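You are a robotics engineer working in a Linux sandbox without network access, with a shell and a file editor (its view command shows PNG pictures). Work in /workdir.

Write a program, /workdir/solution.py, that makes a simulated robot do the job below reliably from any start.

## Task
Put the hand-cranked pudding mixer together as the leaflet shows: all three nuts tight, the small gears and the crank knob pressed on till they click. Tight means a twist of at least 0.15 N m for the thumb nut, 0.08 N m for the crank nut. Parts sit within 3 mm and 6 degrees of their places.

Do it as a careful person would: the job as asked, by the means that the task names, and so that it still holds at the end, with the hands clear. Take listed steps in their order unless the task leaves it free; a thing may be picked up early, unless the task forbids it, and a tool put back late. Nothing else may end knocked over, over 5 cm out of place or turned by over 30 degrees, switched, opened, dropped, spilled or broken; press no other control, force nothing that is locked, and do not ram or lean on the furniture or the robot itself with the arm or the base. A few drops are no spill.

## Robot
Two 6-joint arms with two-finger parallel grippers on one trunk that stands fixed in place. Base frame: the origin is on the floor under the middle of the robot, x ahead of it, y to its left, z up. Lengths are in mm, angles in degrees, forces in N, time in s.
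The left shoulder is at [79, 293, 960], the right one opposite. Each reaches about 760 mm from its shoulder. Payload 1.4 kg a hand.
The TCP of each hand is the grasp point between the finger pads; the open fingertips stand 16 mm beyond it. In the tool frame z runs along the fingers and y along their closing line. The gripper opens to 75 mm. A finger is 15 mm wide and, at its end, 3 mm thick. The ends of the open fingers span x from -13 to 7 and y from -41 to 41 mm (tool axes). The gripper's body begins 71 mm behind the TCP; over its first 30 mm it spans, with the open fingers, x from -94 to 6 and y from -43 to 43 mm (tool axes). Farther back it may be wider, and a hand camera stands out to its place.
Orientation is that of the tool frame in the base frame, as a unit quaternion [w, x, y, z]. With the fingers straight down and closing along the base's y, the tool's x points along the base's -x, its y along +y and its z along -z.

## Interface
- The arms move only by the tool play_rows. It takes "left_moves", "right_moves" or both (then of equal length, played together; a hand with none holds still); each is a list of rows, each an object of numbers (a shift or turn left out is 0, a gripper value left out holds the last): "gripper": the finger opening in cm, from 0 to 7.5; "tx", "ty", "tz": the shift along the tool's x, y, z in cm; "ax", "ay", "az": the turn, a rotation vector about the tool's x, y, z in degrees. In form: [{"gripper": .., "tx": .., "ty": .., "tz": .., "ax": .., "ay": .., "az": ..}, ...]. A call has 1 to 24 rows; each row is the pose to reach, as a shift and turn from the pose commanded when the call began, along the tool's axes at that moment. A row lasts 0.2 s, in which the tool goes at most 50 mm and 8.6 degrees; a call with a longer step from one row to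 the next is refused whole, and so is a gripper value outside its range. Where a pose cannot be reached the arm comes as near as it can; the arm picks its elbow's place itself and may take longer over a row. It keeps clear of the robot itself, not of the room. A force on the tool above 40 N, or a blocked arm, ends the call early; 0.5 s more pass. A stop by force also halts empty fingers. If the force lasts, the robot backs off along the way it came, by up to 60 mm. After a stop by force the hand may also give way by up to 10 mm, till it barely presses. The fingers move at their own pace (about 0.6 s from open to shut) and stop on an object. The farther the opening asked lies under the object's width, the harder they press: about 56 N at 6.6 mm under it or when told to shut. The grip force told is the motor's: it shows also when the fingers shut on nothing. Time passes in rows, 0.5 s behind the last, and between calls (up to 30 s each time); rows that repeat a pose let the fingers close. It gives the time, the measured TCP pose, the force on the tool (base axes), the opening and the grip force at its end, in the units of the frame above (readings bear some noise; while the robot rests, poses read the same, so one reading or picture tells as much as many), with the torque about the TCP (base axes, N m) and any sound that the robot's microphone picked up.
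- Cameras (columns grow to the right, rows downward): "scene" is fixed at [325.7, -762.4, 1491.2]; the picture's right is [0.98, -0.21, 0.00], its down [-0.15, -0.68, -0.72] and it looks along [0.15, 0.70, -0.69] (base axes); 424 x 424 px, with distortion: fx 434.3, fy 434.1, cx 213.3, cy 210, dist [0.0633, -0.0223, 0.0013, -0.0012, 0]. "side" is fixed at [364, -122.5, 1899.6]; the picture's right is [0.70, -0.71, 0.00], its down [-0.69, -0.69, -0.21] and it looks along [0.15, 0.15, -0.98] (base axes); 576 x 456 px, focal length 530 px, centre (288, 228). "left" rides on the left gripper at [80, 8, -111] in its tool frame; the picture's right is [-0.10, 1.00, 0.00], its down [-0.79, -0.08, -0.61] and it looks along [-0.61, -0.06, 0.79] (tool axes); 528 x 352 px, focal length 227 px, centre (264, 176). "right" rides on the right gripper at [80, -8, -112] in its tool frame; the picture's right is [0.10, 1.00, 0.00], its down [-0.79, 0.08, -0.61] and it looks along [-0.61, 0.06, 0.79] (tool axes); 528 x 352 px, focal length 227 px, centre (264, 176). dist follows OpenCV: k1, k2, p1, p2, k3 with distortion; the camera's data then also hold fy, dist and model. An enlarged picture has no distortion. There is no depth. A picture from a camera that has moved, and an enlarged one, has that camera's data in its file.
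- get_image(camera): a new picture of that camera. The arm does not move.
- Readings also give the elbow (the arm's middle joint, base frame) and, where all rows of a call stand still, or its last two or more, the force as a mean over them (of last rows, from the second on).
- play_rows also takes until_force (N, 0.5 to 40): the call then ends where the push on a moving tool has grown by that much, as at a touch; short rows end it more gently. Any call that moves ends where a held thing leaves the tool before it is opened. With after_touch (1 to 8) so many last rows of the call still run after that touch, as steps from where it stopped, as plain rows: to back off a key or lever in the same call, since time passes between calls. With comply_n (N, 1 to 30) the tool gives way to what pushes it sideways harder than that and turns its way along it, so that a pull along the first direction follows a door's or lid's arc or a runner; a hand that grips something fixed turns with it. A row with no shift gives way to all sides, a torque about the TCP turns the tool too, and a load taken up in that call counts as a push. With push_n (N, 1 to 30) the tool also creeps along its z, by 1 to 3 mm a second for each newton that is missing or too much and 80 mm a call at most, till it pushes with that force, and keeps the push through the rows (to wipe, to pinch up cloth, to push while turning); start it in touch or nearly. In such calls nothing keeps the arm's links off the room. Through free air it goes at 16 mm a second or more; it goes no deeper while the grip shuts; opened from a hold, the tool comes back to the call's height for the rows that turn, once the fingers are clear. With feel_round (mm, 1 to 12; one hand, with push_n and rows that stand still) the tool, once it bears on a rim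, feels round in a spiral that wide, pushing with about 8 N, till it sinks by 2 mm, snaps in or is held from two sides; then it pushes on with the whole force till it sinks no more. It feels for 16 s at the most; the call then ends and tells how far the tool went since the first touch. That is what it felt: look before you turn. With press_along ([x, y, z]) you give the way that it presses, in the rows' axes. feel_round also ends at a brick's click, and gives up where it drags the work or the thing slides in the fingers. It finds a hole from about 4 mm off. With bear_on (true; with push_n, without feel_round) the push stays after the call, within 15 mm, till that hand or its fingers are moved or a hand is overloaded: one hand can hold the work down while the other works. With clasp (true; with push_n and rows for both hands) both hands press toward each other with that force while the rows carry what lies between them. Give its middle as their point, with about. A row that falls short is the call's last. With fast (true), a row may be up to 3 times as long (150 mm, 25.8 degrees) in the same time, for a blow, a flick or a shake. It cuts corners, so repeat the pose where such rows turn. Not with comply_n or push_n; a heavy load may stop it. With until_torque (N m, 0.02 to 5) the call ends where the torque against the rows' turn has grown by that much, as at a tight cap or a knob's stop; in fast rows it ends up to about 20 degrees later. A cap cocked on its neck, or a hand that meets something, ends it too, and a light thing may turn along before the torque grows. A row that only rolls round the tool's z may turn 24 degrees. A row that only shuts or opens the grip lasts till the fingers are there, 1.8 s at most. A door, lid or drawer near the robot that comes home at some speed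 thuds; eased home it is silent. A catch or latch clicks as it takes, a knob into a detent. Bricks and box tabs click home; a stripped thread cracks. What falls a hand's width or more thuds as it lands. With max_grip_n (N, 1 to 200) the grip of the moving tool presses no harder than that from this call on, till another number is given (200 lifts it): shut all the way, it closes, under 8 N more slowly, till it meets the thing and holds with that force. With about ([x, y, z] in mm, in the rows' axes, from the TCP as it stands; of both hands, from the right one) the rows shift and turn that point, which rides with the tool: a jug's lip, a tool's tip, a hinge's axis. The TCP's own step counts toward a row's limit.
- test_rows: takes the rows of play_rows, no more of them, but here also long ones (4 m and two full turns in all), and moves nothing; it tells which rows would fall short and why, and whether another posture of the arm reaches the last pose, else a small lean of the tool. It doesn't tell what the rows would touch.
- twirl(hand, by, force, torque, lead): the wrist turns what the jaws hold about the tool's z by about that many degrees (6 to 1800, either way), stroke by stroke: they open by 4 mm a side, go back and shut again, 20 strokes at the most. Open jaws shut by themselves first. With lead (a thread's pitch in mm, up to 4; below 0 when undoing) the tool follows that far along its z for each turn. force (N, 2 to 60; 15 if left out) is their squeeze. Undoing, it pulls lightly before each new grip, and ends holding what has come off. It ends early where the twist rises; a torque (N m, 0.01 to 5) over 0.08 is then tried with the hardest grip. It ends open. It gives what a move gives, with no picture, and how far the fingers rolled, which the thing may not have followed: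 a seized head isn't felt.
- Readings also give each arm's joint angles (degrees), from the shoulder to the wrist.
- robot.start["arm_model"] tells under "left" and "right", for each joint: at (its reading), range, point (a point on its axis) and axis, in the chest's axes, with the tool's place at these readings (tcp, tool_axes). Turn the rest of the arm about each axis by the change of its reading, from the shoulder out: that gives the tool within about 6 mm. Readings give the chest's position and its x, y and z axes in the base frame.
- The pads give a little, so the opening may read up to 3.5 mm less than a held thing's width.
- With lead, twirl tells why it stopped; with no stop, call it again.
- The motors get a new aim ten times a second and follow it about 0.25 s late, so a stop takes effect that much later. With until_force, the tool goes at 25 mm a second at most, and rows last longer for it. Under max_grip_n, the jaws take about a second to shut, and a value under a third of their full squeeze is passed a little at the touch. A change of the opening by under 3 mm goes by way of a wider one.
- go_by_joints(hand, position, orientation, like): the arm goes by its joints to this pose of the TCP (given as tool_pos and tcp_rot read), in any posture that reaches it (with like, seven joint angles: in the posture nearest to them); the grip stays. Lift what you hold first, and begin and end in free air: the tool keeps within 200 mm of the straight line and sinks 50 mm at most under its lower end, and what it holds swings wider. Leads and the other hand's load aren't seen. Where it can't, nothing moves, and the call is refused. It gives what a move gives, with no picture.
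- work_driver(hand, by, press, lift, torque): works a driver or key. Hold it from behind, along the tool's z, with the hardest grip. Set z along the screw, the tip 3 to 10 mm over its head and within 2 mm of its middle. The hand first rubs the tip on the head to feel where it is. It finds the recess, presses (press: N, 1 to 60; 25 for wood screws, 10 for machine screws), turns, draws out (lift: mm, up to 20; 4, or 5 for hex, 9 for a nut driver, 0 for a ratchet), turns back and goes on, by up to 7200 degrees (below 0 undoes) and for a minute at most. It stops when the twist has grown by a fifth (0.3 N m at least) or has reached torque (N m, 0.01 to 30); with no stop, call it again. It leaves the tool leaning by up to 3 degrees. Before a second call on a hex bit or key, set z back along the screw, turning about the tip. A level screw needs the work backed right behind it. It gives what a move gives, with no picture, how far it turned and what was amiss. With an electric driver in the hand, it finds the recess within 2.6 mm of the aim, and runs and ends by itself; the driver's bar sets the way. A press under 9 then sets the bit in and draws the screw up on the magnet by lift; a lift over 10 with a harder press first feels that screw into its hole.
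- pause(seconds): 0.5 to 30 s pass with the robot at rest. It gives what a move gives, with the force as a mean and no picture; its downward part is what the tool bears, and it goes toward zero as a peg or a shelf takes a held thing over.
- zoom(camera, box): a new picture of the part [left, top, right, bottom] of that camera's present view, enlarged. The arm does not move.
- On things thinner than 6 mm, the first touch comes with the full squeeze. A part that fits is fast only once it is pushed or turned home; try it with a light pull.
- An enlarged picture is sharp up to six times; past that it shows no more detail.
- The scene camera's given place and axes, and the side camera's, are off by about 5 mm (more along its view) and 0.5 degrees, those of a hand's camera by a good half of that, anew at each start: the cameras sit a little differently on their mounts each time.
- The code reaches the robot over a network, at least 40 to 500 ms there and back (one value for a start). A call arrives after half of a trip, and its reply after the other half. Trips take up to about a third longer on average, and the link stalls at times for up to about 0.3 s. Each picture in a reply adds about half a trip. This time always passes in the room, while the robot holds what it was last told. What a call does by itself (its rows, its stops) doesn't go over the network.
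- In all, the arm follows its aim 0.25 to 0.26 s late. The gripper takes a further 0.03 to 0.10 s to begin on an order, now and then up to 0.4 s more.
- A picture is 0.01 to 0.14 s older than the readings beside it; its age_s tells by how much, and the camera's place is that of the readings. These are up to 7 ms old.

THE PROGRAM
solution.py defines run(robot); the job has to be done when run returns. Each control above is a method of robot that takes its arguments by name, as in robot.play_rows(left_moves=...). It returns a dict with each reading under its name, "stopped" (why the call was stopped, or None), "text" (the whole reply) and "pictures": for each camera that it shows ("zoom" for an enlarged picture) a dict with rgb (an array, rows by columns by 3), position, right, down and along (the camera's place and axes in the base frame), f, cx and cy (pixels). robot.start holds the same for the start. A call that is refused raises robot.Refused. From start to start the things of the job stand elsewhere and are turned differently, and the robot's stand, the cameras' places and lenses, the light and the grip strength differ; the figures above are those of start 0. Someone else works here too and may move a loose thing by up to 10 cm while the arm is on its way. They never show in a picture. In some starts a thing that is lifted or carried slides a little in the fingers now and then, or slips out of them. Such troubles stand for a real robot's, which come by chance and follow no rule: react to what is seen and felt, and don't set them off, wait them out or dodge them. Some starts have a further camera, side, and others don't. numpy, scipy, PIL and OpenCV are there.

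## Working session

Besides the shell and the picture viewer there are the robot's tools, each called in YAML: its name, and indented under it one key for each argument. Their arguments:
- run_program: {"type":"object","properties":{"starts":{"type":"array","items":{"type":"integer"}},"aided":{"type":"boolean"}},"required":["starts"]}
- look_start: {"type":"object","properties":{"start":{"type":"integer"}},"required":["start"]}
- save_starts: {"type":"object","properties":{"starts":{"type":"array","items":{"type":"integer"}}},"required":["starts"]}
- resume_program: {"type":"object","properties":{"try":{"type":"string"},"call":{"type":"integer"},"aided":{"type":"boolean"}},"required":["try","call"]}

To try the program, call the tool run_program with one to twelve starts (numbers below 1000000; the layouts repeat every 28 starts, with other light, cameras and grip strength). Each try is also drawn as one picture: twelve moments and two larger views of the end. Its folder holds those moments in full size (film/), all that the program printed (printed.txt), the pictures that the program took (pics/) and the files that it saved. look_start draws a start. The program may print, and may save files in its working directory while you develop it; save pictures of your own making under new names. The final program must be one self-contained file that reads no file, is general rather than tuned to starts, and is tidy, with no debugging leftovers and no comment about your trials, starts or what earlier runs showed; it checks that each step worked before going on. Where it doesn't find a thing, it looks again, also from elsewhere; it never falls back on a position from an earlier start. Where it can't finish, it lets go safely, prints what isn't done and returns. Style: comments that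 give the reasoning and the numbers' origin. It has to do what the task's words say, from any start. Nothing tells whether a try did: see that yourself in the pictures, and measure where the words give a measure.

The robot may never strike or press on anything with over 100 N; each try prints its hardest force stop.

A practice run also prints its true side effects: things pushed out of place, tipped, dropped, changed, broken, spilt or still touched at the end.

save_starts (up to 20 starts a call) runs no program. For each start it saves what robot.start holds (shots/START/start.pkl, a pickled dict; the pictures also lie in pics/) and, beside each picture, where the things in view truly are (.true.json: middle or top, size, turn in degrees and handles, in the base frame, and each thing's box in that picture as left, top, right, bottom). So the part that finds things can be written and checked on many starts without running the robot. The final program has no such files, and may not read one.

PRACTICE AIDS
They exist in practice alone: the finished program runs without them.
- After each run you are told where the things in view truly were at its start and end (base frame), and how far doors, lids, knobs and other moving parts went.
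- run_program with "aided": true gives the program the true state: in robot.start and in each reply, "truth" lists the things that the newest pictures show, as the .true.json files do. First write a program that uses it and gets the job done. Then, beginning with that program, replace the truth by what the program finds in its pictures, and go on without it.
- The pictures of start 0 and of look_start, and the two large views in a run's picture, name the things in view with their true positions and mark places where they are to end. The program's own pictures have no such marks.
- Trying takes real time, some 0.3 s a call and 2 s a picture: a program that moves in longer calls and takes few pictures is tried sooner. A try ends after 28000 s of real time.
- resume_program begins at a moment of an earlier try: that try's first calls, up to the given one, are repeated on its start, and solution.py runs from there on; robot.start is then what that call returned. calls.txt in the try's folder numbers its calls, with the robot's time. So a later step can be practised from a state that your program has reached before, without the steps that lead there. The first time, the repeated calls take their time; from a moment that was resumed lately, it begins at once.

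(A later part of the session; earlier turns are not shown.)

```bash
cd /workdir; cat src/10_math.py src/20_shape.py src/25_hand.py src/27_parts.py
```

```text
import copy
import functools
import math
import re

import cv2
import numpy as np
from scipy.spatial import ConvexHull
from scipy.spatial.transform import Rotation

# ======================================================================================
# Poses: 4 x 4 matrices, mm and degrees
# ======================================================================================

UP = np.array([0.0, 0.0, 1.0])


def rot(vector):
    """Rotation matrix of a rotation vector in degrees."""
    return cv2.Rodrigues(np.radians(np.asarray(vector, float)))[0]


def rot_vector(R):
    return np.degrees(Rotation.from_matrix(R[:3, :3]).as_rotvec())


def pose(place=(0, 0, 0), R=None):
    T = np.eye(4)
    T[:3, 3] = place
    if R is not None:
        T[:3, :3] = R
    return T


def upright(place, yaw=0.0):
    return pose(place, rot([0, 0, yaw]))


def inv(T):
    return pose(-T[:3, :3].T @ T[:3, 3], T[:3, :3].T)


def apply(T, points):
    return np.asarray(points, float) @ T[:3, :3].T + T[:3, 3]


def shifted(T, shift):
    return pose(T[:3, 3] + shift, T[:3, :3])


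def nudged(T, step):
    """T shifted by step[:3] and turned about its own origin by step[3:] (outer axes)."""
    return pose(T[:3, 3] + step[:3], rot(step[3:]) @ T[:3, :3])


def gap(A, B):
    """The step for which nudged(B, step) is A."""
    return np.r_[A[:3, 3] - B[:3, 3], rot_vector(A[:3, :3] @ B[:3, :3].T)]


def yaw_of(T):
    return math.degrees(math.atan2(T[1, 0], T[0, 0]))


def lean_of(T):
    return math.degrees(math.acos(np.clip(T[2, 2], -1, 1)))


def wrap(angle, period=360.0):
    return (angle + period / 2) % period - period / 2


def heading(angle):
    return np.array([math.cos(math.radians(angle)), math.sin(math.radians(angle)), 0.0])


def norm(vector):
    return float(np.linalg.norm(vector))


def lengths(vectors):
    return np.sqrt(np.einsum("...i,...i", vectors, vectors))


def unit(vectors):
    return vectors / (lengths(vectors)[..., None] + 1e-12)


# ======================================================================================
# Shapes: the edges that a thing shows, and the convex solids with which it hides edges
# ======================================================================================

def ring(radius, count=24, at=(0, 0), start=0.0):
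    angles = np.radians(start) + np.arange(count) * 2 * math.pi / count
    return np.c_[np.cos(angles), np.sin(angles)] * radius + at


def cog(count, *corners):
    """Outline with `count` teeth, each made of corners (radius, degrees from the tooth's middle)."""
    return np.array([radius * heading(k * 360 / count + angle)[:2] for k in range(count) for radius, angle in corners])


def box(x0, x1, y0, y1):
    return np.array([[x0, y0], [x1, y0], [x1, y1], [x0, y1]], float)


def at_height(outline, z):
    return np.c_[outline, np.full(len(outline), z)]


class Shape:
    """Origin: the middle of the foot; z up. `pitch` is the spacing of the edge samples."""

    SKIN = 0.25     # solids are shrunk by this, so that they don't hide their own edges

    def __init__(self, pitch=1.0):
        self.pitch = pitch
        self.points, self.tangents, self.weights = np.zeros((0, 3)), np.zeros((0, 3)), np.zeros(0)
        self.rods = []          # round bodies: their outline depends on the view
        self.shoulders = []     # rounded top edges: likewise
        self.solids = []        # the planes of each
        self.balls = np.zeros((0, 4))       # the middle and the radius of a ball round each
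        self.hulls = []         # the corners of each convex piece that the hand must keep clear of
        self.corners = np.zeros((0, 3))

    def _add(self, points, tangents, weight):
        self.points = np.r_[self.points, points]
        self.tangents = np.r_[self.tangents, np.broadcast_to(unit(tangents), points.shape)]
        self.weights = np.r_[self.weights, np.full(len(points), weight)]

    def _steps(self, length, least=1, pitch=None):
        count = max(least, round(length / (pitch or self.pitch)))
        return (np.arange(count)[:, None] + 0.5) / count

    def line(self, a, b, weight=1.0):
        a, b = np.array(a, float), np.array(b, float)
        self._add(a + self._steps(norm(b - a)) * (b - a), b - a, weight)

    def loop(self, outline, z, weight=1.0):
        corners = at_height(outline, z)
        for a, b in zip(corners, np.roll(corners, -1, 0)):
            self.line(a, b, weight)

    def circle(self, radius, z, at=(0, 0), weight=1.0, arc=(0, 360)):
        span = math.radians(arc[1] - arc[0])
        angles = math.radians(arc[0]) + span * self._steps(span * radius, 16)[:, 0]
        c, s = np.cos(angles), np.sin(angles)
        self._add(at_height(np.c_[c, s] * radius + at, z), np.c_[-s, c, 0 * c], weight)

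    def solid(self, corners):
        planes = np.unique(ConvexHull(corners).equations.round(5), axis=0)
        planes[:, 3] += self.SKIN
        middle = (corners.min(0) + corners.max(0)) / 2
        self.solids.append(planes)
        self.balls = np.r_[self.balls, [[*middle, lengths(corners - middle).max()]]]
        self.bulk(corners)

    def bulk(self, corners):
        """A convex piece that is in the hand's way, but hides nothing."""
        self.hulls.append(corners)
        self.corners = np.r_[self.corners, corners]

    def prism(self, outline, z0, z1, top=1.0, foot=0.5, side=0.5, filled=True):
        """An outline drawn upward; the numbers weigh its edges (0 leaves them out)."""
        for z, weight in ((z1, top), (z0, foot)):
            if weight:
                self.loop(outline, z, weight)
        for corner in outline if side else ():
            self.line([*corner, z0], [*corner, z1], side)
        if filled:
            self.solid(np.r_[at_height(outline, z0), at_height(outline, z1)])

    def cone(self, r0, z0, r1, z1, at=(0, 0), top=1.0, foot=0.5, side=1.0, filled=True):
        for radius, z, weight in ((r1, z1, top), (r0, z0, foot)):
            if weight:
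                self.circle(radius, z, at, weight)
        if side:
            self.rod([*at, z0], r0, [*at, z1], r1, side)
        if filled:
            count = 32 if r0 > 10 else 16
            self.solid(np.r_[at_height(ring(r0, count, at), z0), at_height(ring(r1, count, at), z1)])

    def rod(self, a, ra, b, rb, weight=1.0):
        self.rods.append((np.array(a, float), ra, np.array(b, float), rb, weight))

    def shoulder(self, radius, z, rounding, at=(0, 0)):
        """The rounded edge of an upright round body with its top at z."""
        self.shoulders.append((np.array([*at, z - rounding]), radius - rounding, rounding))
        self.cone(radius, z - rounding, radius - 0.6 * rounding, z, at, top=0, foot=0, side=0)

    def edges(self, eye):
        """Points, tangents and weights of all edges as seen from `eye` (own frame)."""
        points, tangents, weights = [self.points], [self.tangents], [self.weights]
        for a, ra, b, rb, weight in self.rods:
            length = norm(b - a)
            axis = (b - a) / length
            along = (eye - a) @ axis
            toward = eye - a - along * axis
            cosine = (ra + (rb - ra) * along / length) / (norm(toward) + 1e-9)
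            if abs(cosine) > 0.95:      # seen end-on, it has no straight outline
                continue
            toward = unit(toward)
            steps = self._steps(length, 3)
            for sine in np.array([1, -1]) * math.sqrt(1 - cosine ** 2):
                out = cosine * toward + sine * np.cross(axis, toward)
                p, q = a + ra * out, b + rb * out
                points.append(p + steps * (q - p))
                tangents.append(np.tile(unit(q - p), (len(steps), 1)))
                weights.append(np.full(len(steps), weight))
        for middle, radius, rounding in self.shoulders:
            sight = unit(middle - eye)
            angles = math.atan2(sight[1], sight[0]) + (self._steps(3 * (radius + rounding), 8) - 0.5) * math.pi
            out = np.c_[np.cos(angles), np.sin(angles), 0 * angles]
            normals = unit(abs(sight[2]) * out + (out @ sight)[:, None] * UP)      # at right angles to the sight
            points.append(middle + radius * out + rounding * normals)
            tangents.append(np.cross(normals, sight))
            weights.append(np.ones(len(out)))
        return np.concatenate(points), unit(np.concatenate(tangents)), np.concatenate(weights)

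    def hides(self, eye, points, grow=0.0):
        """Which of the points lie behind or in the solids, seen from `eye` (own frame)."""
        hidden = np.zeros(len(points), bool)
        rays, middles = points - eye, self.balls[:, :3] - eye
        along = middles @ unit(rays).T
        nearest = np.clip(along, 0, lengths(rays))
        grazes = nearest * (2 * along - nearest) > (lengths(middles) ** 2 - (self.balls[:, 3] + 2 * grow) ** 2)[:, None]
        for k in np.flatnonzero(grazes.any(1)):
            planes, near = self.solids[k], np.flatnonzero(grazes[k] & ~hidden)
            rate = planes[:, :3] @ rays[near].T + 1e-9
            cross = (grow - planes[:, 3] - planes[:, :3] @ eye)[:, None] / rate
            hidden[near] = np.where(rate < 0, cross, 0).max(0) < np.where(rate > 0, cross, 1).min(0)
        return hidden


class Group:
    """Several (shape, pose) members that are fitted as one."""

    pitch = 1.5

    def __init__(self, members):
        self.members = members

    def edges(self, eye):
        parts = []
        for shape, T in self.members:
            points, tangents, weights = shape.edges(apply(inv(T), eye))
            parts.append((apply(T, points), tangents @ T[:3, :3].T, weights))
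        return tuple(map(np.concatenate, zip(*parts)))

    def hides(self, eye, points, grow=0.0):
        return np.any([shape.hides(apply(inv(T), eye), apply(inv(T), points), grow) for shape, T in self.members], 0)


def finger_shape(opening, edges=True):
    """Both fingers and the gripper's body in the tool frame, as measured in the hand cameras."""
    shape = Shape()
    # (z, thickness) of a finger's outer edge on the camera's side; (z, x) of its far edge.
    outer = ((14.5, 2.97), (8, 4.11), (0, 5.49), (-8, 6.86), (-13, 7.93), (-30, 14.92), (-47, 21.91))
    far = ((14, -3.7), (8, -10.8), (2, -17.7), (-4, -22.7), (-10, -27.7), (-18, -34.2), (-26, -40.5),
           (-34, -47.6))
    for side in (-1, 1):
        def at(x, out, z):
            return [x, side * (opening / 2 + out), z]

        if edges:
            front = [at(5.8 + 0.0106 * (16 - z), thick, z) for z, thick in outer]
            back = [at(x, 0.045 * (16 - z) - 0.39, z) for z, x in far]
            for chain in (front, back) if opening > 35 else (front,):
                for a, b in zip(chain, chain[1:]):
                    shape.line(a, b)
            shape.line(at(5.3, 0.6, 16), at(5.3, 1.8, 16), 6)
        else:
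            cuts = [[at(x, out, z) for x, out in ((6.3, -0.3), (6.3, thick), (end, inner), (end, inner + 3))]
                    for z, thick, end, inner in ((16.3, 2.8, -3, -0.3), (0, 5.6, -20, 0), (-12, 7.7, -30, 0.5),
                                                 (-50, 23.5, -62, 2), (-70, 24, -90, 2))]
            for a, b in zip(cuts, cuts[1:]):
                shape.solid(np.array(a + b))
    if not edges:
        shape.prism(box(-94, 2, -45, 45), -180, -66, top=0, foot=0, side=0)
    return shape


def lattice(low, high, pitch):
    """Points on the faces of a box."""
    axes = [np.linspace(a, b, max(2, math.ceil((b - a) / pitch) + 1)) for a, b in zip(low, high)]
    points = np.stack(np.meshgrid(*axes), -1).reshape(-1, 3)
    return points[((points == low) | (points == high)).any(1)]


@functools.lru_cache(None)
def hand_points(opening, side):
    """Points all over a hand (tool frame), to be kept clear of things."""
    parts = []
    for z in np.r_[16:-30:-3.5, -30:-75:-8]:
        far = np.interp(-z, [-16, -2, 18, 34, 55, 70], [-3, -18, -34, -48, -75, -92])
        thick = np.interp(-z, [-16, 13, 47, 70], [2.8, 8, 22, 24])
        for x in np.linspace(far, 6.3, math.ceil((6.3 - far) / (4 if z > -30 else 9)) + 1):
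            parts += [[[x, way * (opening / 2 + out), z] for out in (0, thick / 2, thick) for way in (-1, 1)]]
    parts += [lattice([-94, -48, -101], [6, 48, -71], 10), lattice([-100, -32, -200], [-12, 32, -101], 14),
              lattice([-12, -5, -128], [80, 5, -117], 8) + [0, 4 * side, 0],      # the camera's stalk
              lattice([-12, -12, -24], [12, 12, 0], 6) @ rot([0, -37.6, 0]).T + [80, 8 * side, -112]]
    return np.concatenate(parts)


# ======================================================================================
# The parts, measured in close pictures (mm). Each stands on z = 0; x is its long axis.
# ======================================================================================

TABLE = 720.0       # height of the table's top; the calibration ties each arm to it
# How far from the mixer's middle the studs, the beaters, the cover's pins and the crank's pin are.
STUD, SOCKET, PIN, THROW = 111.0, 36.0, 65.0, 50.3


def bowl_shape():
    shape = Shape(2.5)
    shape.cone(77.9, 6.4, 95.5, 90, filled=False)
    shape.circle(91.8, 90)
    shape.circle(74.3, 7.2)
    rings = [at_height(ring(radius, 32), z) for radius, z in ((77.9, 6.4), (95.5, 90), (75.8, 7.2), (92.8, 90))]
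    for k in range(32):
        shape.solid(np.concatenate([points[[k - 1, k]] for points in rings]))
    shape.prism(ring(76, 32), 0, 7.2, top=0, foot=0, side=0)
    shape.pitch = 1.2
    for way in (-1, 1):
        socket, stud = (way * SOCKET, 0), (way * STUD, 0)
        shape.cone(8.9, 7.2, 8.9, 27.1, socket, foot=0.3)
        shape.circle(5.6, 27.1, socket)
        shape.prism(box(way * 93.6, way * 125.7, -18.8, 18.8), 82.1, 89.3, top=0, foot=0, side=0)
        for z in (82.1, 89.3):
            shape.line([way * 125.7, -17, z], [way * 125.7, 17, z], 0.5)
            for y in (-18.8, 18.8):
                shape.line([way * 95.6, y, z], [way * 123.7, y, z], 0.5)
        shape.cone(3.8, 89.3, 3.8, 111, stud, top=0, foot=0)
        shape.circle(2.9, 112, stud, 0.5)
    return shape


def small_gear_shape():
    shape = Shape(0.7)
    teeth = cog(12, (10.9, -12), (13.45, -4), (13.45, 4), (10.9, 12))
    shape.prism(teeth, 0, 12, foot=0.3, side=0, filled=False)
    shape.cone(10.9, 0, 10.9, 12, top=0, foot=0, side=0)
    for tooth in teeth.reshape(12, 4, 2):
        shape.prism(tooth, 0, 12, top=0, foot=0, side=0)
        for corner in tooth[1:3]:
            shape.line([*corner, 0], [*corner, 12], 0.2)
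    shape.cone(7.8, 12, 7.8, 16.2, top=0.3)
    shape.shoulder(7.8, 17, 0.8)
    return shape


def large_gear_shape():
    shape = Shape(0.9)
    teeth = cog(24, (23, 1.5), (25.5, 5.5), (25.5, 9.5), (23, 13.5))
    shape.prism(teeth, 0, 12, foot=0.3, side=0, filled=False)
    shape.cone(23.7, 0, 23.7, 12, top=0, foot=0, side=0)
    shape.rod([0, 0, 0], 25.4, [0, 0, 12], 25.4)
    shape.cone(10, 12, 10, 24.5, top=0.5, foot=1)
    shape.prism(ring(9.3, 6, start=30), 24.5, 32.7, side=1)
    shape.loop(ring(7.85, 6, start=30), 34)
    shape.circle(4.2, 34, weight=2)
    return shape


def nut_shape(radius, height, bore):
    shape = Shape(0.6)
    flutes = cog(18, (1.021 * radius, 0), (0.979 * radius, 10))
    shape.prism(flutes, 3, height, foot=0.7, side=0, filled=False)
    for corner in flutes[::2]:
        shape.line([*corner, 3], [*corner, height], 0.15)
    shape.cone(0.99 * radius, 3, 0.99 * radius, height, top=0, foot=0, side=0)
    shape.circle(bore, height, weight=2)
    shape.cone(0.7 * radius, 0, 0.7 * radius, 3, top=0, foot=0, side=0)
    return shape


def knob_shape():
    shape = Shape(0.7)
    shape.cone(9, 0, 9, 15, top=0, foot=1)
    shape.cone(9, 15, 12, 22, top=0.5)
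    shape.cone(12, 22, 12, 31.2, top=0, foot=0)
    shape.shoulder(12, 36, 4.8)
    return shape


def beater_shape():
    shape = Shape(1.2)
    shape.cone(4, 0, 4, 88, top=0)
    shape.cone(3, 90, 3, 101.3, top=0, foot=0)
    shape.cone(3, 101.3, 1.5, 104, foot=0)
    for k in range(4):
        bends = [out * heading(45 + 90 * k) + z * UP
                 for out, z in ((4, 23.4), (25.1, 27.9), (28.2, 47.6), (16.2, 65.9), (4, 70.9))]
        for a, b in zip(bends, bends[1:]):
            shape.rod(a, 1.35, b, 1.35, 0.6)
    shape.bulk(np.r_[at_height(ring(29), 26), at_height(ring(29), 50)])
    shape.bulk(np.r_[at_height(ring(22), 50), at_height(ring(22), 70)])
    return shape


def bridge_shape():
    shape = Shape(1.5)
    shape.prism(box(-126, 126, -28, 28), 0, 8)
    shape.pitch = 0.8
    for way in (-1, 1):
        shape.circle(4.3, 8, (way * STUD, 0))
        shape.circle(4.2, 8, (way * SOCKET, 0))
        shape.cone(2.9, 8, 2.9, 20, (way * PIN, 0), top=0.5, foot=0.3, side=0.5)
    shape.cone(4, 8, 4, 42.5, top=0.3, foot=0.3, side=0.6)
    shape.cone(3, 42.5, 3, 53.5, top=0.6, foot=0)
    return shape


def cover_shape():
    shape = Shape(1.2)
    shape.prism(box(-55.6, 55.6, -29.5, 29.5), 0, 23)
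    shape.circle(10.8, 23)
    for way in (-1, 1):
        shape.prism(box(way * 55.6, way * 73, -9, 9), 0, 4.6)
        shape.circle(3.75, 4.6, (way * PIN, 0))
    return shape


def crank_shape():
    shape = Shape(0.8)
    shape.cone(14.6, 0, 14.6, 8.5, top=0)
    shape.circle(14.6, 8.5, arc=(32, 328))
    shape.loop(ring(9.65, 6, start=30), 8.5, 1.5)
    shape.prism(box(12.5, 59, -7.5, 7.5), 0, 7.8, top=0, foot=0, side=0)
    for z, weight in ((7.8, 1), (0, 0.5)):
        corners = at_height(box(12.5, 59, -7.5, 7.5), z)
        for a, b in zip(corners, corners[1:]):
            shape.line(a, b, weight)
    shape.cone(4, 7.8, 4, 21.5, (THROW, 0), top=0)
    shape.circle(3.1, 22.8, (THROW, 0))
    return shape


def lid_shape():
    """Its origin is the middle of its arc, which comes to lie over the middle of the bowl."""
    def segment(radius, y, count):
        angles = np.linspace(math.asin(y / radius), math.pi - math.asin(y / radius), count)
        return np.c_[np.cos(angles), np.sin(angles)] * radius

    shape = Shape(1.5)
    shape.prism(segment(98.2, 30.3, 33), 5.5, 8.1, side=0)
    shape.prism(segment(91, 33.4, 17), 0, 5.5, top=0, side=0)
    shape.pitch = 0.8
    shape.cone(7.8, 8.1, 7.8, 17.3, (0, 60), top=0, foot=1)
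    shape.cone(9.8, 17.3, 9.8, 25, (0, 60), top=0, foot=1)
    shape.shoulder(9.8, 27.8, 2.8, (0, 60))
    return shape


def tray_shape():
    def outline(inset):
        return np.concatenate([ring(13 - inset, 16, (x * 124.5, y * 137), 90 * k)[:5]
                               for k, (x, y) in enumerate(((1, 1), (-1, 1), (-1, -1), (1, -1)))])

    shape = Shape(4)
    outer, inner = outline(0), outline(6)
    shape.prism(outer, 0, 11, foot=1, side=0, filled=False)
    shape.loop(inner, 11, 0.5)
    shape.prism(inner, 0, 4, top=0, foot=0, side=0)
    for k in range(len(outer)):
        shape.bulk(np.r_[at_height(outer[[k - 1, k]], 12), at_height(inner[[k - 1, k]], 12)])
    return shape


def tube_shape():
    shape = Shape()
    shape.cone(9, 0, 9, 20)
    shape.circle(5.4, 20)
    return shape


def evenly(outline, pitch):
    """Points along a closed outline, at most `pitch` apart."""
    return np.concatenate([np.linspace(a, b, math.ceil(norm(b - a) / pitch), endpoint=False)
                           for a, b in zip(outline, np.roll(outline, -1, 0))])


def underside(corners):
    """A grid of points all over the foot of a convex piece."""
    outline = cv2.convexHull(corners[:, :2].astype(np.float32))
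    xs, ys = (np.arange(low + 2, high, 8.0) for low, high in zip(corners.min(0)[:2], corners.max(0)[:2]))
    inside = [(x, y) for x in xs for y in ys if cv2.pointPolygonTest(outline, (x, y), False) > 0]
    return at_height(np.reshape(inside, (-1, 2)), corners[:, 2].min())


ANY = range(0, 360, 15)
ALONG = (0, 180)


class Kind:
    """A kind of thing, and how it is held.

    period: the turn after which it looks the same (0 if round); spins: those after which it fits
    the same; handles: for each, the lowest point that the fingertips reach on the upright line
    through it, its width, and the hand's headings that fit. All but the first are makeshifts."""

    def __init__(self, name, shape, count=1, period=360, spins=ANY, handles=()):
        self.name, self.shape, self.count, self.period = name, shape, count, period
        self.spins, self.handles = spins, handles
        self.height = shape.corners[:, 2].max()
        self.rim = at_height(evenly(cv2.convexHull(shape.corners[:, :2].astype(np.float32))[:, 0], 12), 0)
        self.points = np.concatenate([shape.corners] + [underside(corners) for corners in shape.hulls])
        self.middle = (self.rim.min(0) + self.rim.max(0)) / 2
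        self.extent = lengths(self.rim - self.middle).max()


BOWL = Kind("bowl", bowl_shape(), period=180)
TRAY = Kind("tray", tray_shape(), 2, 180)
TUBE = Kind("holder tube", tube_shape(), 2, 0)      # these stand fixed on one of the trays
BEATER = Kind("beater", beater_shape(), 2, 90, ANY, [((0, 0, 77), 8, ANY)])
BRIDGE = Kind("bridge", bridge_shape(), 1, 180, ALONG, [((0, 0, 24), 8, ANY)])
THUMB_NUT = Kind("thumb nut", nut_shape(14, 15, 4.27), 2, 20, ANY, [((0, 0, 3.5), 28, ANY), ((0, 0, 9.2), 28, ANY)])
SMALL_GEAR = Kind("small gear", small_gear_shape(), 2, 30, ANY, [((0, 0, 3), 23, ANY), ((0, 0, 7), 23, ANY)])
LARGE_GEAR = Kind("large gear", large_gear_shape(), 1, 60, range(0, 360, 60), [((0, 0, 15), 20, ANY)])
COVER = Kind("cover", cover_shape(), 1, 180, ALONG, [((0, 0, 8), 59, ALONG), ((0, 0, 14), 59, ALONG),
                                                     ((30, 0, 14), 59, ALONG), ((-30, 0, 14), 59, ALONG)])
CRANK = Kind("crank arm", crank_shape(), 1, 360, ALONG, [((0, 0, 2.5), 27.6, (-30, -15, 0, 15, 30, 150, 165, 180, 195, 210)),
                                                         ((29, 0, 2), 15, ALONG), ((THROW, 0, 11), 8, ANY)])
CRANK_NUT = Kind("crank nut", nut_shape(12, 13, 3.23), 1, 20, ANY, [((0, 0, 3.5), 24, ANY), ((0, 0, 9.2), 24, ANY)])
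KNOB = Kind("crank knob", knob_shape(), 1, 0, ANY, [((0, 0, 19), 24, ANY)])
LID = Kind("splash lid", lid_shape(), 2, 360, (0,), [((0, 60, 13), 20, ANY)])
PARTS = (BEATER, BRIDGE, THUMB_NUT, SMALL_GEAR, LARGE_GEAR, COVER, CRANK, CRANK_NUT, KNOB, LID)


class Thing:
    def __init__(self, kind, T):
        self.kind, self.shape, self.T = kind, kind.shape, T
        self.home = T           # where it was last taken from the table
        self.tight = False
```

```bash
cd /workdir; cat src/30_view.py src/50_arm.py
```

```text
# ======================================================================================
# Pictures, and fitting shapes to their edges
# ======================================================================================

def sample(image, pixels):
    grid = np.asarray(pixels, np.float32).reshape(len(pixels), -1, 2)
    values = cv2.remap(image, grid, None, cv2.INTER_LINEAR, borderMode=cv2.BORDER_REPLICATE)
    return values.reshape(np.shape(pixels)[:-1] + image.shape[2:])


def brightness(colours):
    return (colours[..., 0] + colours[..., 1] + colours[..., 2]) / 3


class View:
    """A picture with the pose T of its camera (x right, y down, z along the view)."""

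    def __init__(self, picture, T=None, cover=()):
        self.rgb = np.asarray(picture["rgb"])
        self.size = np.array(self.rgb.shape[1::-1])
        self.f = float(picture["f"])
        self.centre = np.array([picture["cx"], picture["cy"]]) - 0.5     # pixel middles
        if picture.get("dist") is not None:
            lens = np.array([[self.f, 0, self.centre[0]], [0, self.f, self.centre[1]], [0, 0, 1]])
            self.rgb = cv2.undistort(self.rgb, lens, np.array(picture["dist"], float))
        self.told = camera_pose(picture)
        self.T = self.told if T is None else T
        self.cover = list(cover)        # (shape, pose in the camera's frame): the own hand
        self.free = None                # if given: 1 for the pixels that no known thing explains

    @property
    def eye(self):
        return self.T[:3, 3]

    def moved(self, T):
        """The same picture, taken as from another pose, with nothing known to hide it."""
        view = copy.copy(self)
        view.T, view.cover = T, []
        return view

    def without(self, things):
        """The same view, with the hand and the (shape, pose) things blotted out of its grain."""
        view = copy.copy(self)
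        view.free = np.ones(self.rgb.shape[:2], np.uint8)
        for shape, T in [(shape, self.T @ T) for shape, T in self.cover] + list(things):
            for corners in shape.hulls:
                corners = apply(T, corners)
                # A tray's floor has no edges of its own, and parts stand on it.
                if self.local(corners)[:, 2].min() > 20 and corners[:, 2].max() > TABLE + 6:
                    outline = cv2.convexHull(self.pixels(corners).round().astype(np.int32))
                    cv2.fillConvexPoly(view.free, outline, 0)
                    cv2.polylines(view.free, [outline], True, 0, 9)     # allows for 3 mm of error
        return view

    def frame(self, points, margin):
        """A box to enlarge that holds the points; six times is the most that gains detail."""
        pixels = self.pixels(points)
        low, high = pixels.min(0), pixels.max(0)
        share = ((high - low + 2 * margin * self.scale(np.mean(points, 0))) / self.size).max()
        size = np.round(self.size * np.clip(share, 1 / 6, 1))
        corner = np.clip(np.round((low + high - size) / 2), 0, self.size - size)
        return np.r_[corner, corner + size].astype(int).tolist()

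    def local(self, points):
        return (points - self.eye) @ self.T[:3, :3]

    def pixels(self, points):
        local = self.local(np.asarray(points, float))
        return self.f * local[..., :2] / np.maximum(local[..., 2:], 1.0) + self.centre

    def rays(self, pixels):
        flat = (np.asarray(pixels, float) - self.centre) / self.f
        return np.concatenate([flat, np.ones_like(flat[..., :1])], -1) @ self.T[:3, :3].T

    def on_plane(self, pixels, z):
        rays = self.rays(pixels)
        return self.eye + rays * (z - self.eye[2]) / np.minimum(rays[..., 2:], -1e-3)

    def scale(self, point):
        """Pixels to the mm at that point."""
        return self.f / max(self.local(np.asarray(point, float))[2], 40.0)

    def frames(self, points):
        """Which points are in the picture, by 3 pixels or more."""
        u, v = self.pixels(points).T
        return (u > 3) & (u < self.size[0] - 4) & (v > 3) & (v < self.size[1] - 4) & (self.local(points)[:, 2] > 20)

    def shows(self, points, things=()):
        """Which points are in the picture and not behind the hand or the (shape, pose) things."""
        shown = self.frames(points)
        blockers = [(shape, self.T @ T, 1.2) for shape, T in self.cover]
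        for shape, T, grow in blockers + [(shape, T, 0.0) for shape, T in things]:
            back = inv(T)
            shown[shown] = ~shape.hides(apply(back, self.eye), apply(back, points[shown]), grow)
        return shown

    # Only the latest results are kept: for all the views of a search they would fill half a gigabyte.
    @functools.lru_cache(8)
    def blurred(self, sigma):
        return cv2.GaussianBlur(self.rgb.astype(np.float32), (0, 0), sigma)

    @functools.lru_cache(8)
    def grain(self, sigma=0):
        """Edge strength times (cos, sin) of twice the edge's angle, spread by `sigma` pixels.

        Clutter averages out to nothing in such a map, while an outline adds up."""
        if sigma:
            return cv2.GaussianBlur(self.grain(), (0, 0), sigma) * math.hypot(1, sigma / 1.4)
        image = self.blurred(0.8)
        gx, gy = (cv2.Sobel(image, cv2.CV_32F, *d, scale=0.25) for d in ((1, 0), (0, 1)))
        level = (brightness(image) + 25) ** 2 / 3
        parts = np.dstack([brightness(gx * gx - gy * gy) / level, 2 * brightness(gx * gy) / level])
        return parts * ((1 if self.free is None else self.free) / (lengths(parts) + 0.15 ** 2))[..., None]

    def agreement(self, edges, poses, blur, most=160):
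        """For each pose: how well the picture's grain follows the edges (own frame), within `blur` mm.
        With several columns of weights, there is a score for each."""
        if len(edges[0]) < 8 or not len(poses):
            return np.zeros(len(poses))
        if len(edges[0]) > most:
            edges = [part[np.linspace(0, len(part) - 1, most).astype(int)] for part in edges]
        points, tangents, weights = (np.asarray(part, np.float32) for part in edges)
        local = (inv(self.T)[:3] @ poses).astype(np.float32).transpose(1, 0, 2)
        sigma = min(max(blur * self.f / max(float(local[2, :, 3].mean()), 40), 1), 24)
        image = self.grain(round(1.4 ** round(math.log(sigma, 1.4))))       # a few widths serve for all
        scores = []
        for first in range(0, len(poses), 200):     # in batches that fit the processor's cache
            turns, shifts = local[:, first:first + 200, :3], local[:, first:first + 200, 3:]
            (x, y, z), (dx, dy, dz) = turns @ points.T + shifts, turns @ tangents.T
            z = np.maximum(z, 20)
            x, y = x / z, y / z
            dx, dy = dx - x * dz, dy - y * dz
            grain = cv2.remap(image, self.f * x + float(self.centre[0]), self.f * y + float(self.centre[1]), cv2.INTER_LINEAR)
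            xx, yy = dx * dx, dy * dy
            match = (grain[..., 0] * (yy - xx) - grain[..., 1] * 2 * dx * dy) / (xx + yy + 1e-9)
            scores.append(np.minimum(match, 1) @ weights)
        return np.concatenate(scores) / (weights.sum(0) + 1e-9)

    def outline(self, shape, T, things=()):
        """The shape's visible edge samples (own frame): points, tangents, weights."""
        points, tangents, weights = shape.edges(apply(inv(T), self.eye))
        shown = self.shows(apply(T, points), [(shape, T), *things])
        return points[shown], tangents[shown], weights[shown]

    def across(self, points, tangents):
        """Pixels of edge points, and unit vectors across the edge there."""
        pixels = self.pixels(points)
        along = unit(self.pixels(points + 0.1 * tangents) - pixels)
        return pixels, np.stack([-along[..., 1], along[..., 0]], -1)

    def steps_near(self, pixels, normals, reach, keep=4):
        """The strongest colour steps within `reach` pixels across each edge sample.

        Returns their offsets in pixels and their strengths (0 to 1). Strength is contrast
        relative to the brightness there, so that shade and sunlight count alike."""
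        stride = max(1, round(reach / 14))
        offsets = np.arange(-math.ceil(reach / stride) - 2, math.ceil(reach / stride) + 3) * stride
        line = pixels[:, None] + offsets[:, None] * normals[:, None]
        along = np.stack([normals[:, 1], -normals[:, 0]], 1)[:, None] * 1.5 * stride
        image = self.blurred(0.7 * stride)
        before, middle, after = (sample(image, line + k * along) for k in (-1, 0, 1))
        profile = (before + middle + after) / 3
        slope = lengths(profile[:, 2:] - profile[:, :-2])
        askew = lengths(after - before)[:, 1:-1] / 1.5
        contrast = np.maximum(slope - askew, 0) / (brightness(profile[:, 1:-1]) + 25)
        left, peak, right = slope[:, :-2], slope[:, 1:-1], slope[:, 2:]
        strength = contrast[:, 1:-1] ** 2 / (contrast[:, 1:-1] ** 2 + 0.12 ** 2)
        strength *= (peak >= left) & (peak > right)
        place = offsets[2:-2] + stride * (right - left) / (2 * np.maximum(2 * peak - left - right, 1e-3))
        best = np.argsort(-strength, 1)[:, :keep]
        return np.take_along_axis(place, best, 1), np.take_along_axis(strength, best, 1)


def camera_pose(picture):
    axes = np.c_[picture["right"], picture["down"], picture["along"]]
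    return pose(picture["position"], Rotation.from_matrix(axes).as_matrix())


class Fit:
    """A fitted pose T, the share `score` of its visible edges that the pictures bear out,
    their length `seen` in mm, and the information matrix `info` (mm, degrees) of T."""

    def __init__(self, T, score=0.0, seen=0.0, info=None):
        self.T, self.score, self.seen = T, score, seen
        self.info = np.zeros((6, 6)) if info is None else info


def edge_terms(view, shape, T, things, reach):
    """For the visible samples: how each moves across its edge per step of T (pixels), the
    picture's steps near it, their strengths, the sample's weight, and pixels to the mm."""
    points, tangents, weights = view.outline(shape, T, things)
    if len(points) < 4:
        return None
    points = apply(T, points)
    pixels, normals = view.across(points, tangents @ T[:3, :3].T)
    local = view.local(points)
    scale = view.f / local[:, 2]
    sway = np.c_[normals, -(normals * local[:, :2]).sum(1) / local[:, 2]] * scale[:, None]
    sway = sway @ view.T[:3, :3].T
    rows = np.c_[sway, np.radians(np.cross(points - T[:3, 3], sway))]
    offsets, strengths = view.steps_near(pixels, normals, max(3.0, reach * np.median(scale)))
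    return rows, offsets, strengths, weights, scale


def fit(views, shape, T, spread, things=(), reach=2.0, anchor=None):
    """Draw the shape from pose T onto the edges in the views.

    `spread` holds six standard deviations (or their covariance) round `anchor` (T if left
    out); `reach` is how far in mm the edges may lie from where T puts them."""
    spread = np.asarray(spread, float)
    prior = np.linalg.inv(spread) if spread.ndim == 2 else np.diag(spread ** -2.0)
    anchor = T if anchor is None else anchor
    reaches = [reach]
    while reaches[-1] > 0.7:
        reaches.append(reaches[-1] / 2.2)
    for reach in reaches + reaches[-1:]:
        terms = [t for t in (edge_terms(v, shape, T, things, reach) for v in views) if t]
        if not terms:
            return Fit(T)
        rows, offsets, strengths, weights, scale = map(np.concatenate, zip(*terms))
        step, pull = np.zeros(6), gap(anchor, T)
        for width in (0.6, 0.5, 0.4, 0.3, 0.3, 0.3):
            # Each sample is shared among its steps by their nearness; 0.15 stands for "none".
            sigma = np.maximum(width * reach * scale, 0.7)
            miss = offsets - (rows @ step)[:, None]
            like = strengths * np.exp(-0.5 * (miss / sigma[:, None]) ** 2)
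            share = like / (like.sum(1, keepdims=True) + 0.15) * (weights / sigma ** 2)[:, None]
            info = rows.T @ (rows * share.sum(1)[:, None])
            step = np.linalg.solve(info + prior, rows.T @ (share * offsets).sum(1) + prior @ pull)
        T = nudged(T, step)
    miss = (offsets - (rows @ step)[:, None]) / np.maximum(0.3 * scale, 0.9)[:, None]
    borne = (strengths * np.exp(-0.5 * miss ** 2)).max(1)
    return Fit(T, float(borne @ weights / weights.sum()), weights.sum() * shape.pitch, info)


def poses_at(xs, ys, zs, yaws):
    """Upright poses on a grid."""
    x, y, z, yaw = (part.ravel() for part in np.meshgrid(xs, ys, zs, np.radians(yaws)))
    poses = np.tile(np.eye(4), (len(x), 1, 1))
    poses[:, :3, 3] = np.c_[x, y, z]
    poses[:, 0, 0], poses[:, 1, 0] = np.cos(yaw), np.sin(yaw)
    poses[:, 1, 1], poses[:, 0, 1] = np.cos(yaw), -np.sin(yaw)
    return poses


def peaks(poses, scores, count, apart):
    """The best poses that lie at least `apart` mm from each other, with their scores."""
    found, scores = [], scores.copy()
    while len(found) < count and len(scores) and scores.max() > 0:
        best = scores.argmax()
        found.append((poses[best], scores[best]))
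        scores[lengths(poses[:, :3, 3] - poses[best, :3, 3]) < apart] = 0
    return found


# ======================================================================================
# An arm: where it truly is by its readings, its moves and its camera
# ======================================================================================

class Trouble(Exception):
    """A step did not go as it should."""


def between(A, B, pace):
    """Even steps from pose A to pose B, each of at most `pace` mm and 7.4 degrees: the 24 rows of
    a call then stay under half a turn."""
    step = gap(B, A)
    count = max(1, math.ceil(max(norm(step[:3]) / pace, norm(step[3:]) / 7.4)))
    return [nudged(A, step * (k + 1) / count) for k in range(count)]


class Arm:
    """Poses are true ones in the table's frame, unless they are called `read` or `aim`."""

    # What lies between readings and truth: shift (mm) and tilt of the arm's base, the joints'
    # offsets, their sag per N m of gravity, a turn of the tool (degrees). The first row is the
    # usual value on this type of arm, the second how much it varies.
    USUAL = np.array([0, 0, 0, 0, -0.8, 0, 0, 0, 0, 0, 0, 0, 0, 0.03, 0.02, 0.3, 0.85, 0, 0, 0, 0.0])
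    VARIES = np.array([12, 6, 5, 0.3, 0.35, 0.01, 0.7, 0.7, 1, 3, 2.5, 3.5, 0.01, 0.02, 0.08, 0.12, 0.3, 0.01,
                       0.15, 0.1, 0.01])
    PLAY = np.array([0.11, 0.05, 0.04, 0.04, 0.06, 0.06])       # slack in the joints, degrees

    def __init__(self, robot, name):
        self.robot, self.name = robot, name
        model, chest = robot.start["arm_model"][name], np.round(robot.start["chest position"])
        self.linkage = Linkage(chest + [*model["point"][0][:2], model["point"][1][2]])
        self.side = 1 if name == "left" else -1
        self.errors = self.USUAL.copy()
        self.take(robot.start)
        self.aim, self.lag, self.tries, self.adrift = self.read, np.zeros(6), 0, False
        self.told_mounts = [inv(self.read) @ camera_pose(robot.start["pictures"][name])]
        self.mount = self.told_mount = self.told_mounts[0]      # the camera in the tool's frame
        self.camera = View(robot.start["pictures"][name])
        self.held = self.hold = self.grip = None        # the thing in the fingers, its pose there, the Grip
        self.clicked = False

    def take(self, reply):
        w, x, y, z = reply[self.name + "_tcp_rot"]
        self.read = pose(reply[self.name + "_tool_pos"], Rotation.from_quat([x, y, z, w]).as_matrix())
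        self.opening = reply[self.name + "_grip_width"]
        self.force = np.array(reply[self.name + "_contact_force"], float)
        self.reply = reply

    def call(self, control, **arguments):
        try:
            self.take(getattr(self.robot, control)(**arguments))
        except self.robot.Refused as refusal:
            raise Trouble(f"the robot refused a move: {refusal}") from None
        self.clicked |= bool(re.search(r"heard.*(snap|click)", self.reply["text"]))
        return self.reply

    # ---- readings and truth ----

    def base_error(self):
        return nudged(pose(self.linkage.base), self.errors[:6]) @ pose(-self.linkage.base)

    def model(self, q, point=None):
        """The true pose at the joint readings q. Given a point that rides with the tool, also
        how it shifts and turns with each of the errors."""
        weight = self.linkage.weight(q)
        T, points, axes = self.linkage.chain(q + self.errors[6:12] + self.errors[12:18] * weight)
        B = self.base_error()
        T = B @ T @ pose(R=rot(self.errors[18:]))
        if point is None:
            return T
        points = np.r_[[B[:3] @ [*self.linkage.base, 1]] * 3, apply(B, points), [T[:3, 3]] * 3]
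        axes = np.r_[np.eye(3), axes @ B[:3, :3].T, T[:3, :3].T]
        turns = np.c_[np.radians(np.cross(axes, point - points)), axes].T
        return T, np.c_[np.eye(6)[:, :3], turns[:, :9], turns[:, 3:9] * weight, turns[:, 9:]]

    def truly(self, read):
        return self.model(self.linkage.joints(read, nearest=True))

    @property
    def T(self):
        return self.truly(self.read)

    def joints_for(self, T, spare=2.0):
        """The joint readings at which the tool is truly at T; None if it can't get there."""
        q = self.linkage.joints(inv(self.base_error()) @ T @ pose(R=rot(-self.errors[18:])), spare < 0)
        if q is None:
            return None
        read = q - self.errors[6:12] - self.errors[12:18] * self.linkage.weight(q)
        return read if min(self.linkage.spare(q), self.linkage.spare(read)) > spare else None

    def reading_for(self, T):
        q = self.joints_for(T, spare=0.0)
        if q is None:
            raise Trouble(f"the {self.name} arm can't reach {T[:3, 3].round()}")
        return self.linkage.chain(q)[0]

    # ---- moves ----

    def play(self, aims, opening=None, after=0, **options):
        """Play poses (as read) as rows, with that opening `after` so many of them. Returns why the
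        robot stopped early, if it did."""
        for first in range(0, len(aims), 24):
            rows = []
            for aim in aims[first:first + 24]:
                step = inv(self.aim) @ aim
                numbers = np.r_[step[:3, 3] / 10, rot_vector(step)].round(4).tolist()
                rows.append(dict(zip(("tx", "ty", "tz", "ax", "ay", "az"), numbers)))
                if opening is not None and first + len(rows) > after:
                    rows[-1]["gripper"] = float(opening) / 10
            reply = self.call("play_rows", **{self.name + "_moves": rows}, **options)
            stopped = reply["stopped"]
            if "as far as the arm can" in reply["text"] or norm(gap(aim, self.read)[:3]) > 45:
                stopped = stopped or "a row fell short"
            # After a stop, or when the robot has steered by itself, only the reading tells the aim.
            self.aim = aim
            if stopped or "push_n" in options:
                self.aim, self.lag, self.tries, self.adrift = self.read, np.zeros(6), 0, True
            if stopped:
                return stopped
        return None

    def settle(self):
        """In free air the tool rests on its aim, which a load at the last stop may have hidden."""
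        if self.adrift:
            self.aim, self.lag, self.tries, self.adrift = self.read, np.zeros(6), 0, False

    def line(self, aim, pace=30.0):
        """Rows from the present aim straight to another, `pace` mm or 7.4 degrees at a time."""
        return between(self.aim, aim, pace)

    def follow(self, legs, opening=None, paces=(25, 44, 25)):
        """Go along lists of joint readings, waiting a row after each so as not to cut the corner.
        The fingers move only once the first leg has taken them clear."""
        self.settle()
        aims, self.lag, self.tries, ends = [self.aim], np.zeros(6), 0, []
        for leg, pace in zip(legs, paces):
            poses = [self.linkage.chain(q)[0] for q in leg]
            if len(between(poses[0], poses[-1], 1.0)) > 1 or leg is legs[-1]:
                for T, after in zip(poses, poses[1:] + [None]):
                    if after is None or len(between(aims[-1], after, pace)) > 1:
                        aims += between(aims[-1], T, pace)
                aims.append(aims[-1])
            ends.append(len(aims) - 1)
        stopped = self.play(aims[1:], opening, ends[0])
        if stopped:
            raise Trouble(f"the {self.name} arm was stopped on its way: {stopped}")

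    def aim_for(self, T):
        return nudged(self.reading_for(T), -self.lag)

    def move(self, T, pace=30.0, opening=None, **options):
        return self.play(self.line(self.aim_for(T), pace), opening, **options)

    def approach(self, T, times=1, away=np.zeros(3)):
        """Come down on pose T from just above and aside.

        Friction and play leave the tool a few millimetres off its aim, but always by the same
        `lag`, give or take half a millimetre, when it comes the same way. So each try improves
        the mean of that lag, and the move may go on straight down without a swerve."""
        self.settle()
        aside = unit(np.cross(UP, T[:3, 3] - self.linkage.base))
        aside = away + (aside if aside @ away >= 0 else -aside)
        for _ in range(times):
            aim = self.aim_for(T)
            via = shifted(aim, 5 * UP + 2.5 * aside)
            stopped = self.play(self.line(via, 12) + [via, shifted(aim, 2.5 * UP), aim])
            if stopped:
                raise Trouble(f"the {self.name} arm was stopped: {stopped}")
            self.tries += 1
            self.lag = self.lag + (gap(self.read, aim) - self.lag) / min(self.tries, 4)

    def rest(self, seconds=0.5):
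        self.call("pause", seconds=seconds)

    # ---- the camera ----

    def cover(self):
        """What rides with the camera and hides its view."""
        back = inv(self.mount)
        hand = [(finger_shape(self.opening, edges=False), back)]
        return hand + ([(self.held.shape, back @ self.hold)] if self.held else [])

    def close_up(self, points, margin):
        """A view enlarged round the points, with `margin` mm to spare."""
        self.camera.T = self.T @ self.mount
        return self.picture(self.camera.frame(points, margin))

    def overview(self):
        """The upper half of the picture, which the fingers leave free, at twice the size."""
        width, height = (self.camera.size // 2).tolist()
        view, beside = (self.picture([left, 0, left + width, height]) for left in (0, width))
        view.rgb, view.size = np.hstack([view.rgb, beside.rgb]), view.size * [2, 1]
        return view

    def picture(self, box=None):
        if box is None:
            picture = self.robot.get_image(camera=self.name)["pictures"][self.name]
        else:
            picture = self.robot.zoom(camera=self.name, box=box)["pictures"]["zoom"]
        # The arm creeps after a move, and the picture's own data tell where to.
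        self.told_camera = camera_pose(picture)
        self.read = self.told_camera @ inv(self.told_mount)
        return View(picture, self.T @ self.mount, self.cover())

    def compare_mount(self):
        """Straight after a picture at rest: learn where the readings put the camera on the tool."""
        self.rest()
        self.told_mounts.append(inv(self.read) @ self.told_camera)
        steps = [gap(T, self.told_mounts[0]) for T in self.told_mounts]
        self.told_mount = nudged(self.told_mounts[0], np.median(steps, 0))

    def find_mount(self, views):
        """The camera sits some millimetres off its told place; the open fingers show by how much."""
        views = [view.moved(self.told_mount) for view in views]
        fingers, spread = finger_shape(self.opening), [3, 3, 3.5, 0.25, 0.25, 0.25]
        fits = [fit(views, fingers, pose([x, y, 0]), spread, reach=3, anchor=np.eye(4))
                for x in (-4, 0, 4) for y in (-4, 0, 4)]
        best = max(fits, key=lambda found: found.score)
        self.mount = inv(best.T) @ self.told_mount
        return best.score


def calibrate(arms, sightings, T):
    """Fit the arms' errors, and the pose T of one upright thing, to sightings of that thing.

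    A sighting is (arm, joint readings, the thing's pose in the camera's frame, its covariance
    there). Returns the thing's pose and how many standard deviations each sighting is off."""
    size = len(Arm.USUAL)
    weights = np.ones(len(sightings))
    for _ in range(6):
        H = np.diag(np.r_[np.tile(Arm.VARIES ** -2, len(arms)), 1e-4, 1e-4, 1e-4])
        b = H @ np.r_[np.concatenate([Arm.USUAL - arm.errors for arm in arms]), 0, 0, 0]
        misfits = []
        for (arm, q, seen, covariance), weight in zip(sightings, weights):
            tool, rates = arm.model(q, T[:3, 3])
            camera = tool @ arm.mount
            turn, slack = np.kron(np.eye(2), camera[:3, :3]), rates[:, 6:12] * Arm.PLAY
            info = np.linalg.inv(turn @ covariance @ turn.T + slack @ slack.T)
            J = np.zeros((6, len(b)))
            J[:, arms.index(arm) * size:][:, :size] = rates
            J[:, -3:] = -np.eye(6)[:, [0, 1, 5]]
            miss = gap(T, camera @ seen)
            H += weight * J.T @ info @ J
            b += weight * J.T @ info @ miss
            misfits.append(math.sqrt(miss @ info @ miss / 6))
        step = np.linalg.solve(H, b)
        for k, arm in enumerate(arms):
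            arm.errors = arm.errors + step[k * size:][:size]
        T = nudged(T, np.r_[step[-3:-1], 0, 0, 0, step[-1]])
        if norm(step) < 3:      # once it has closed in, let outliers count less
            weights = 1 / (1 + (np.array(misfits) / 2.5) ** 2)
    return T, misfits
```

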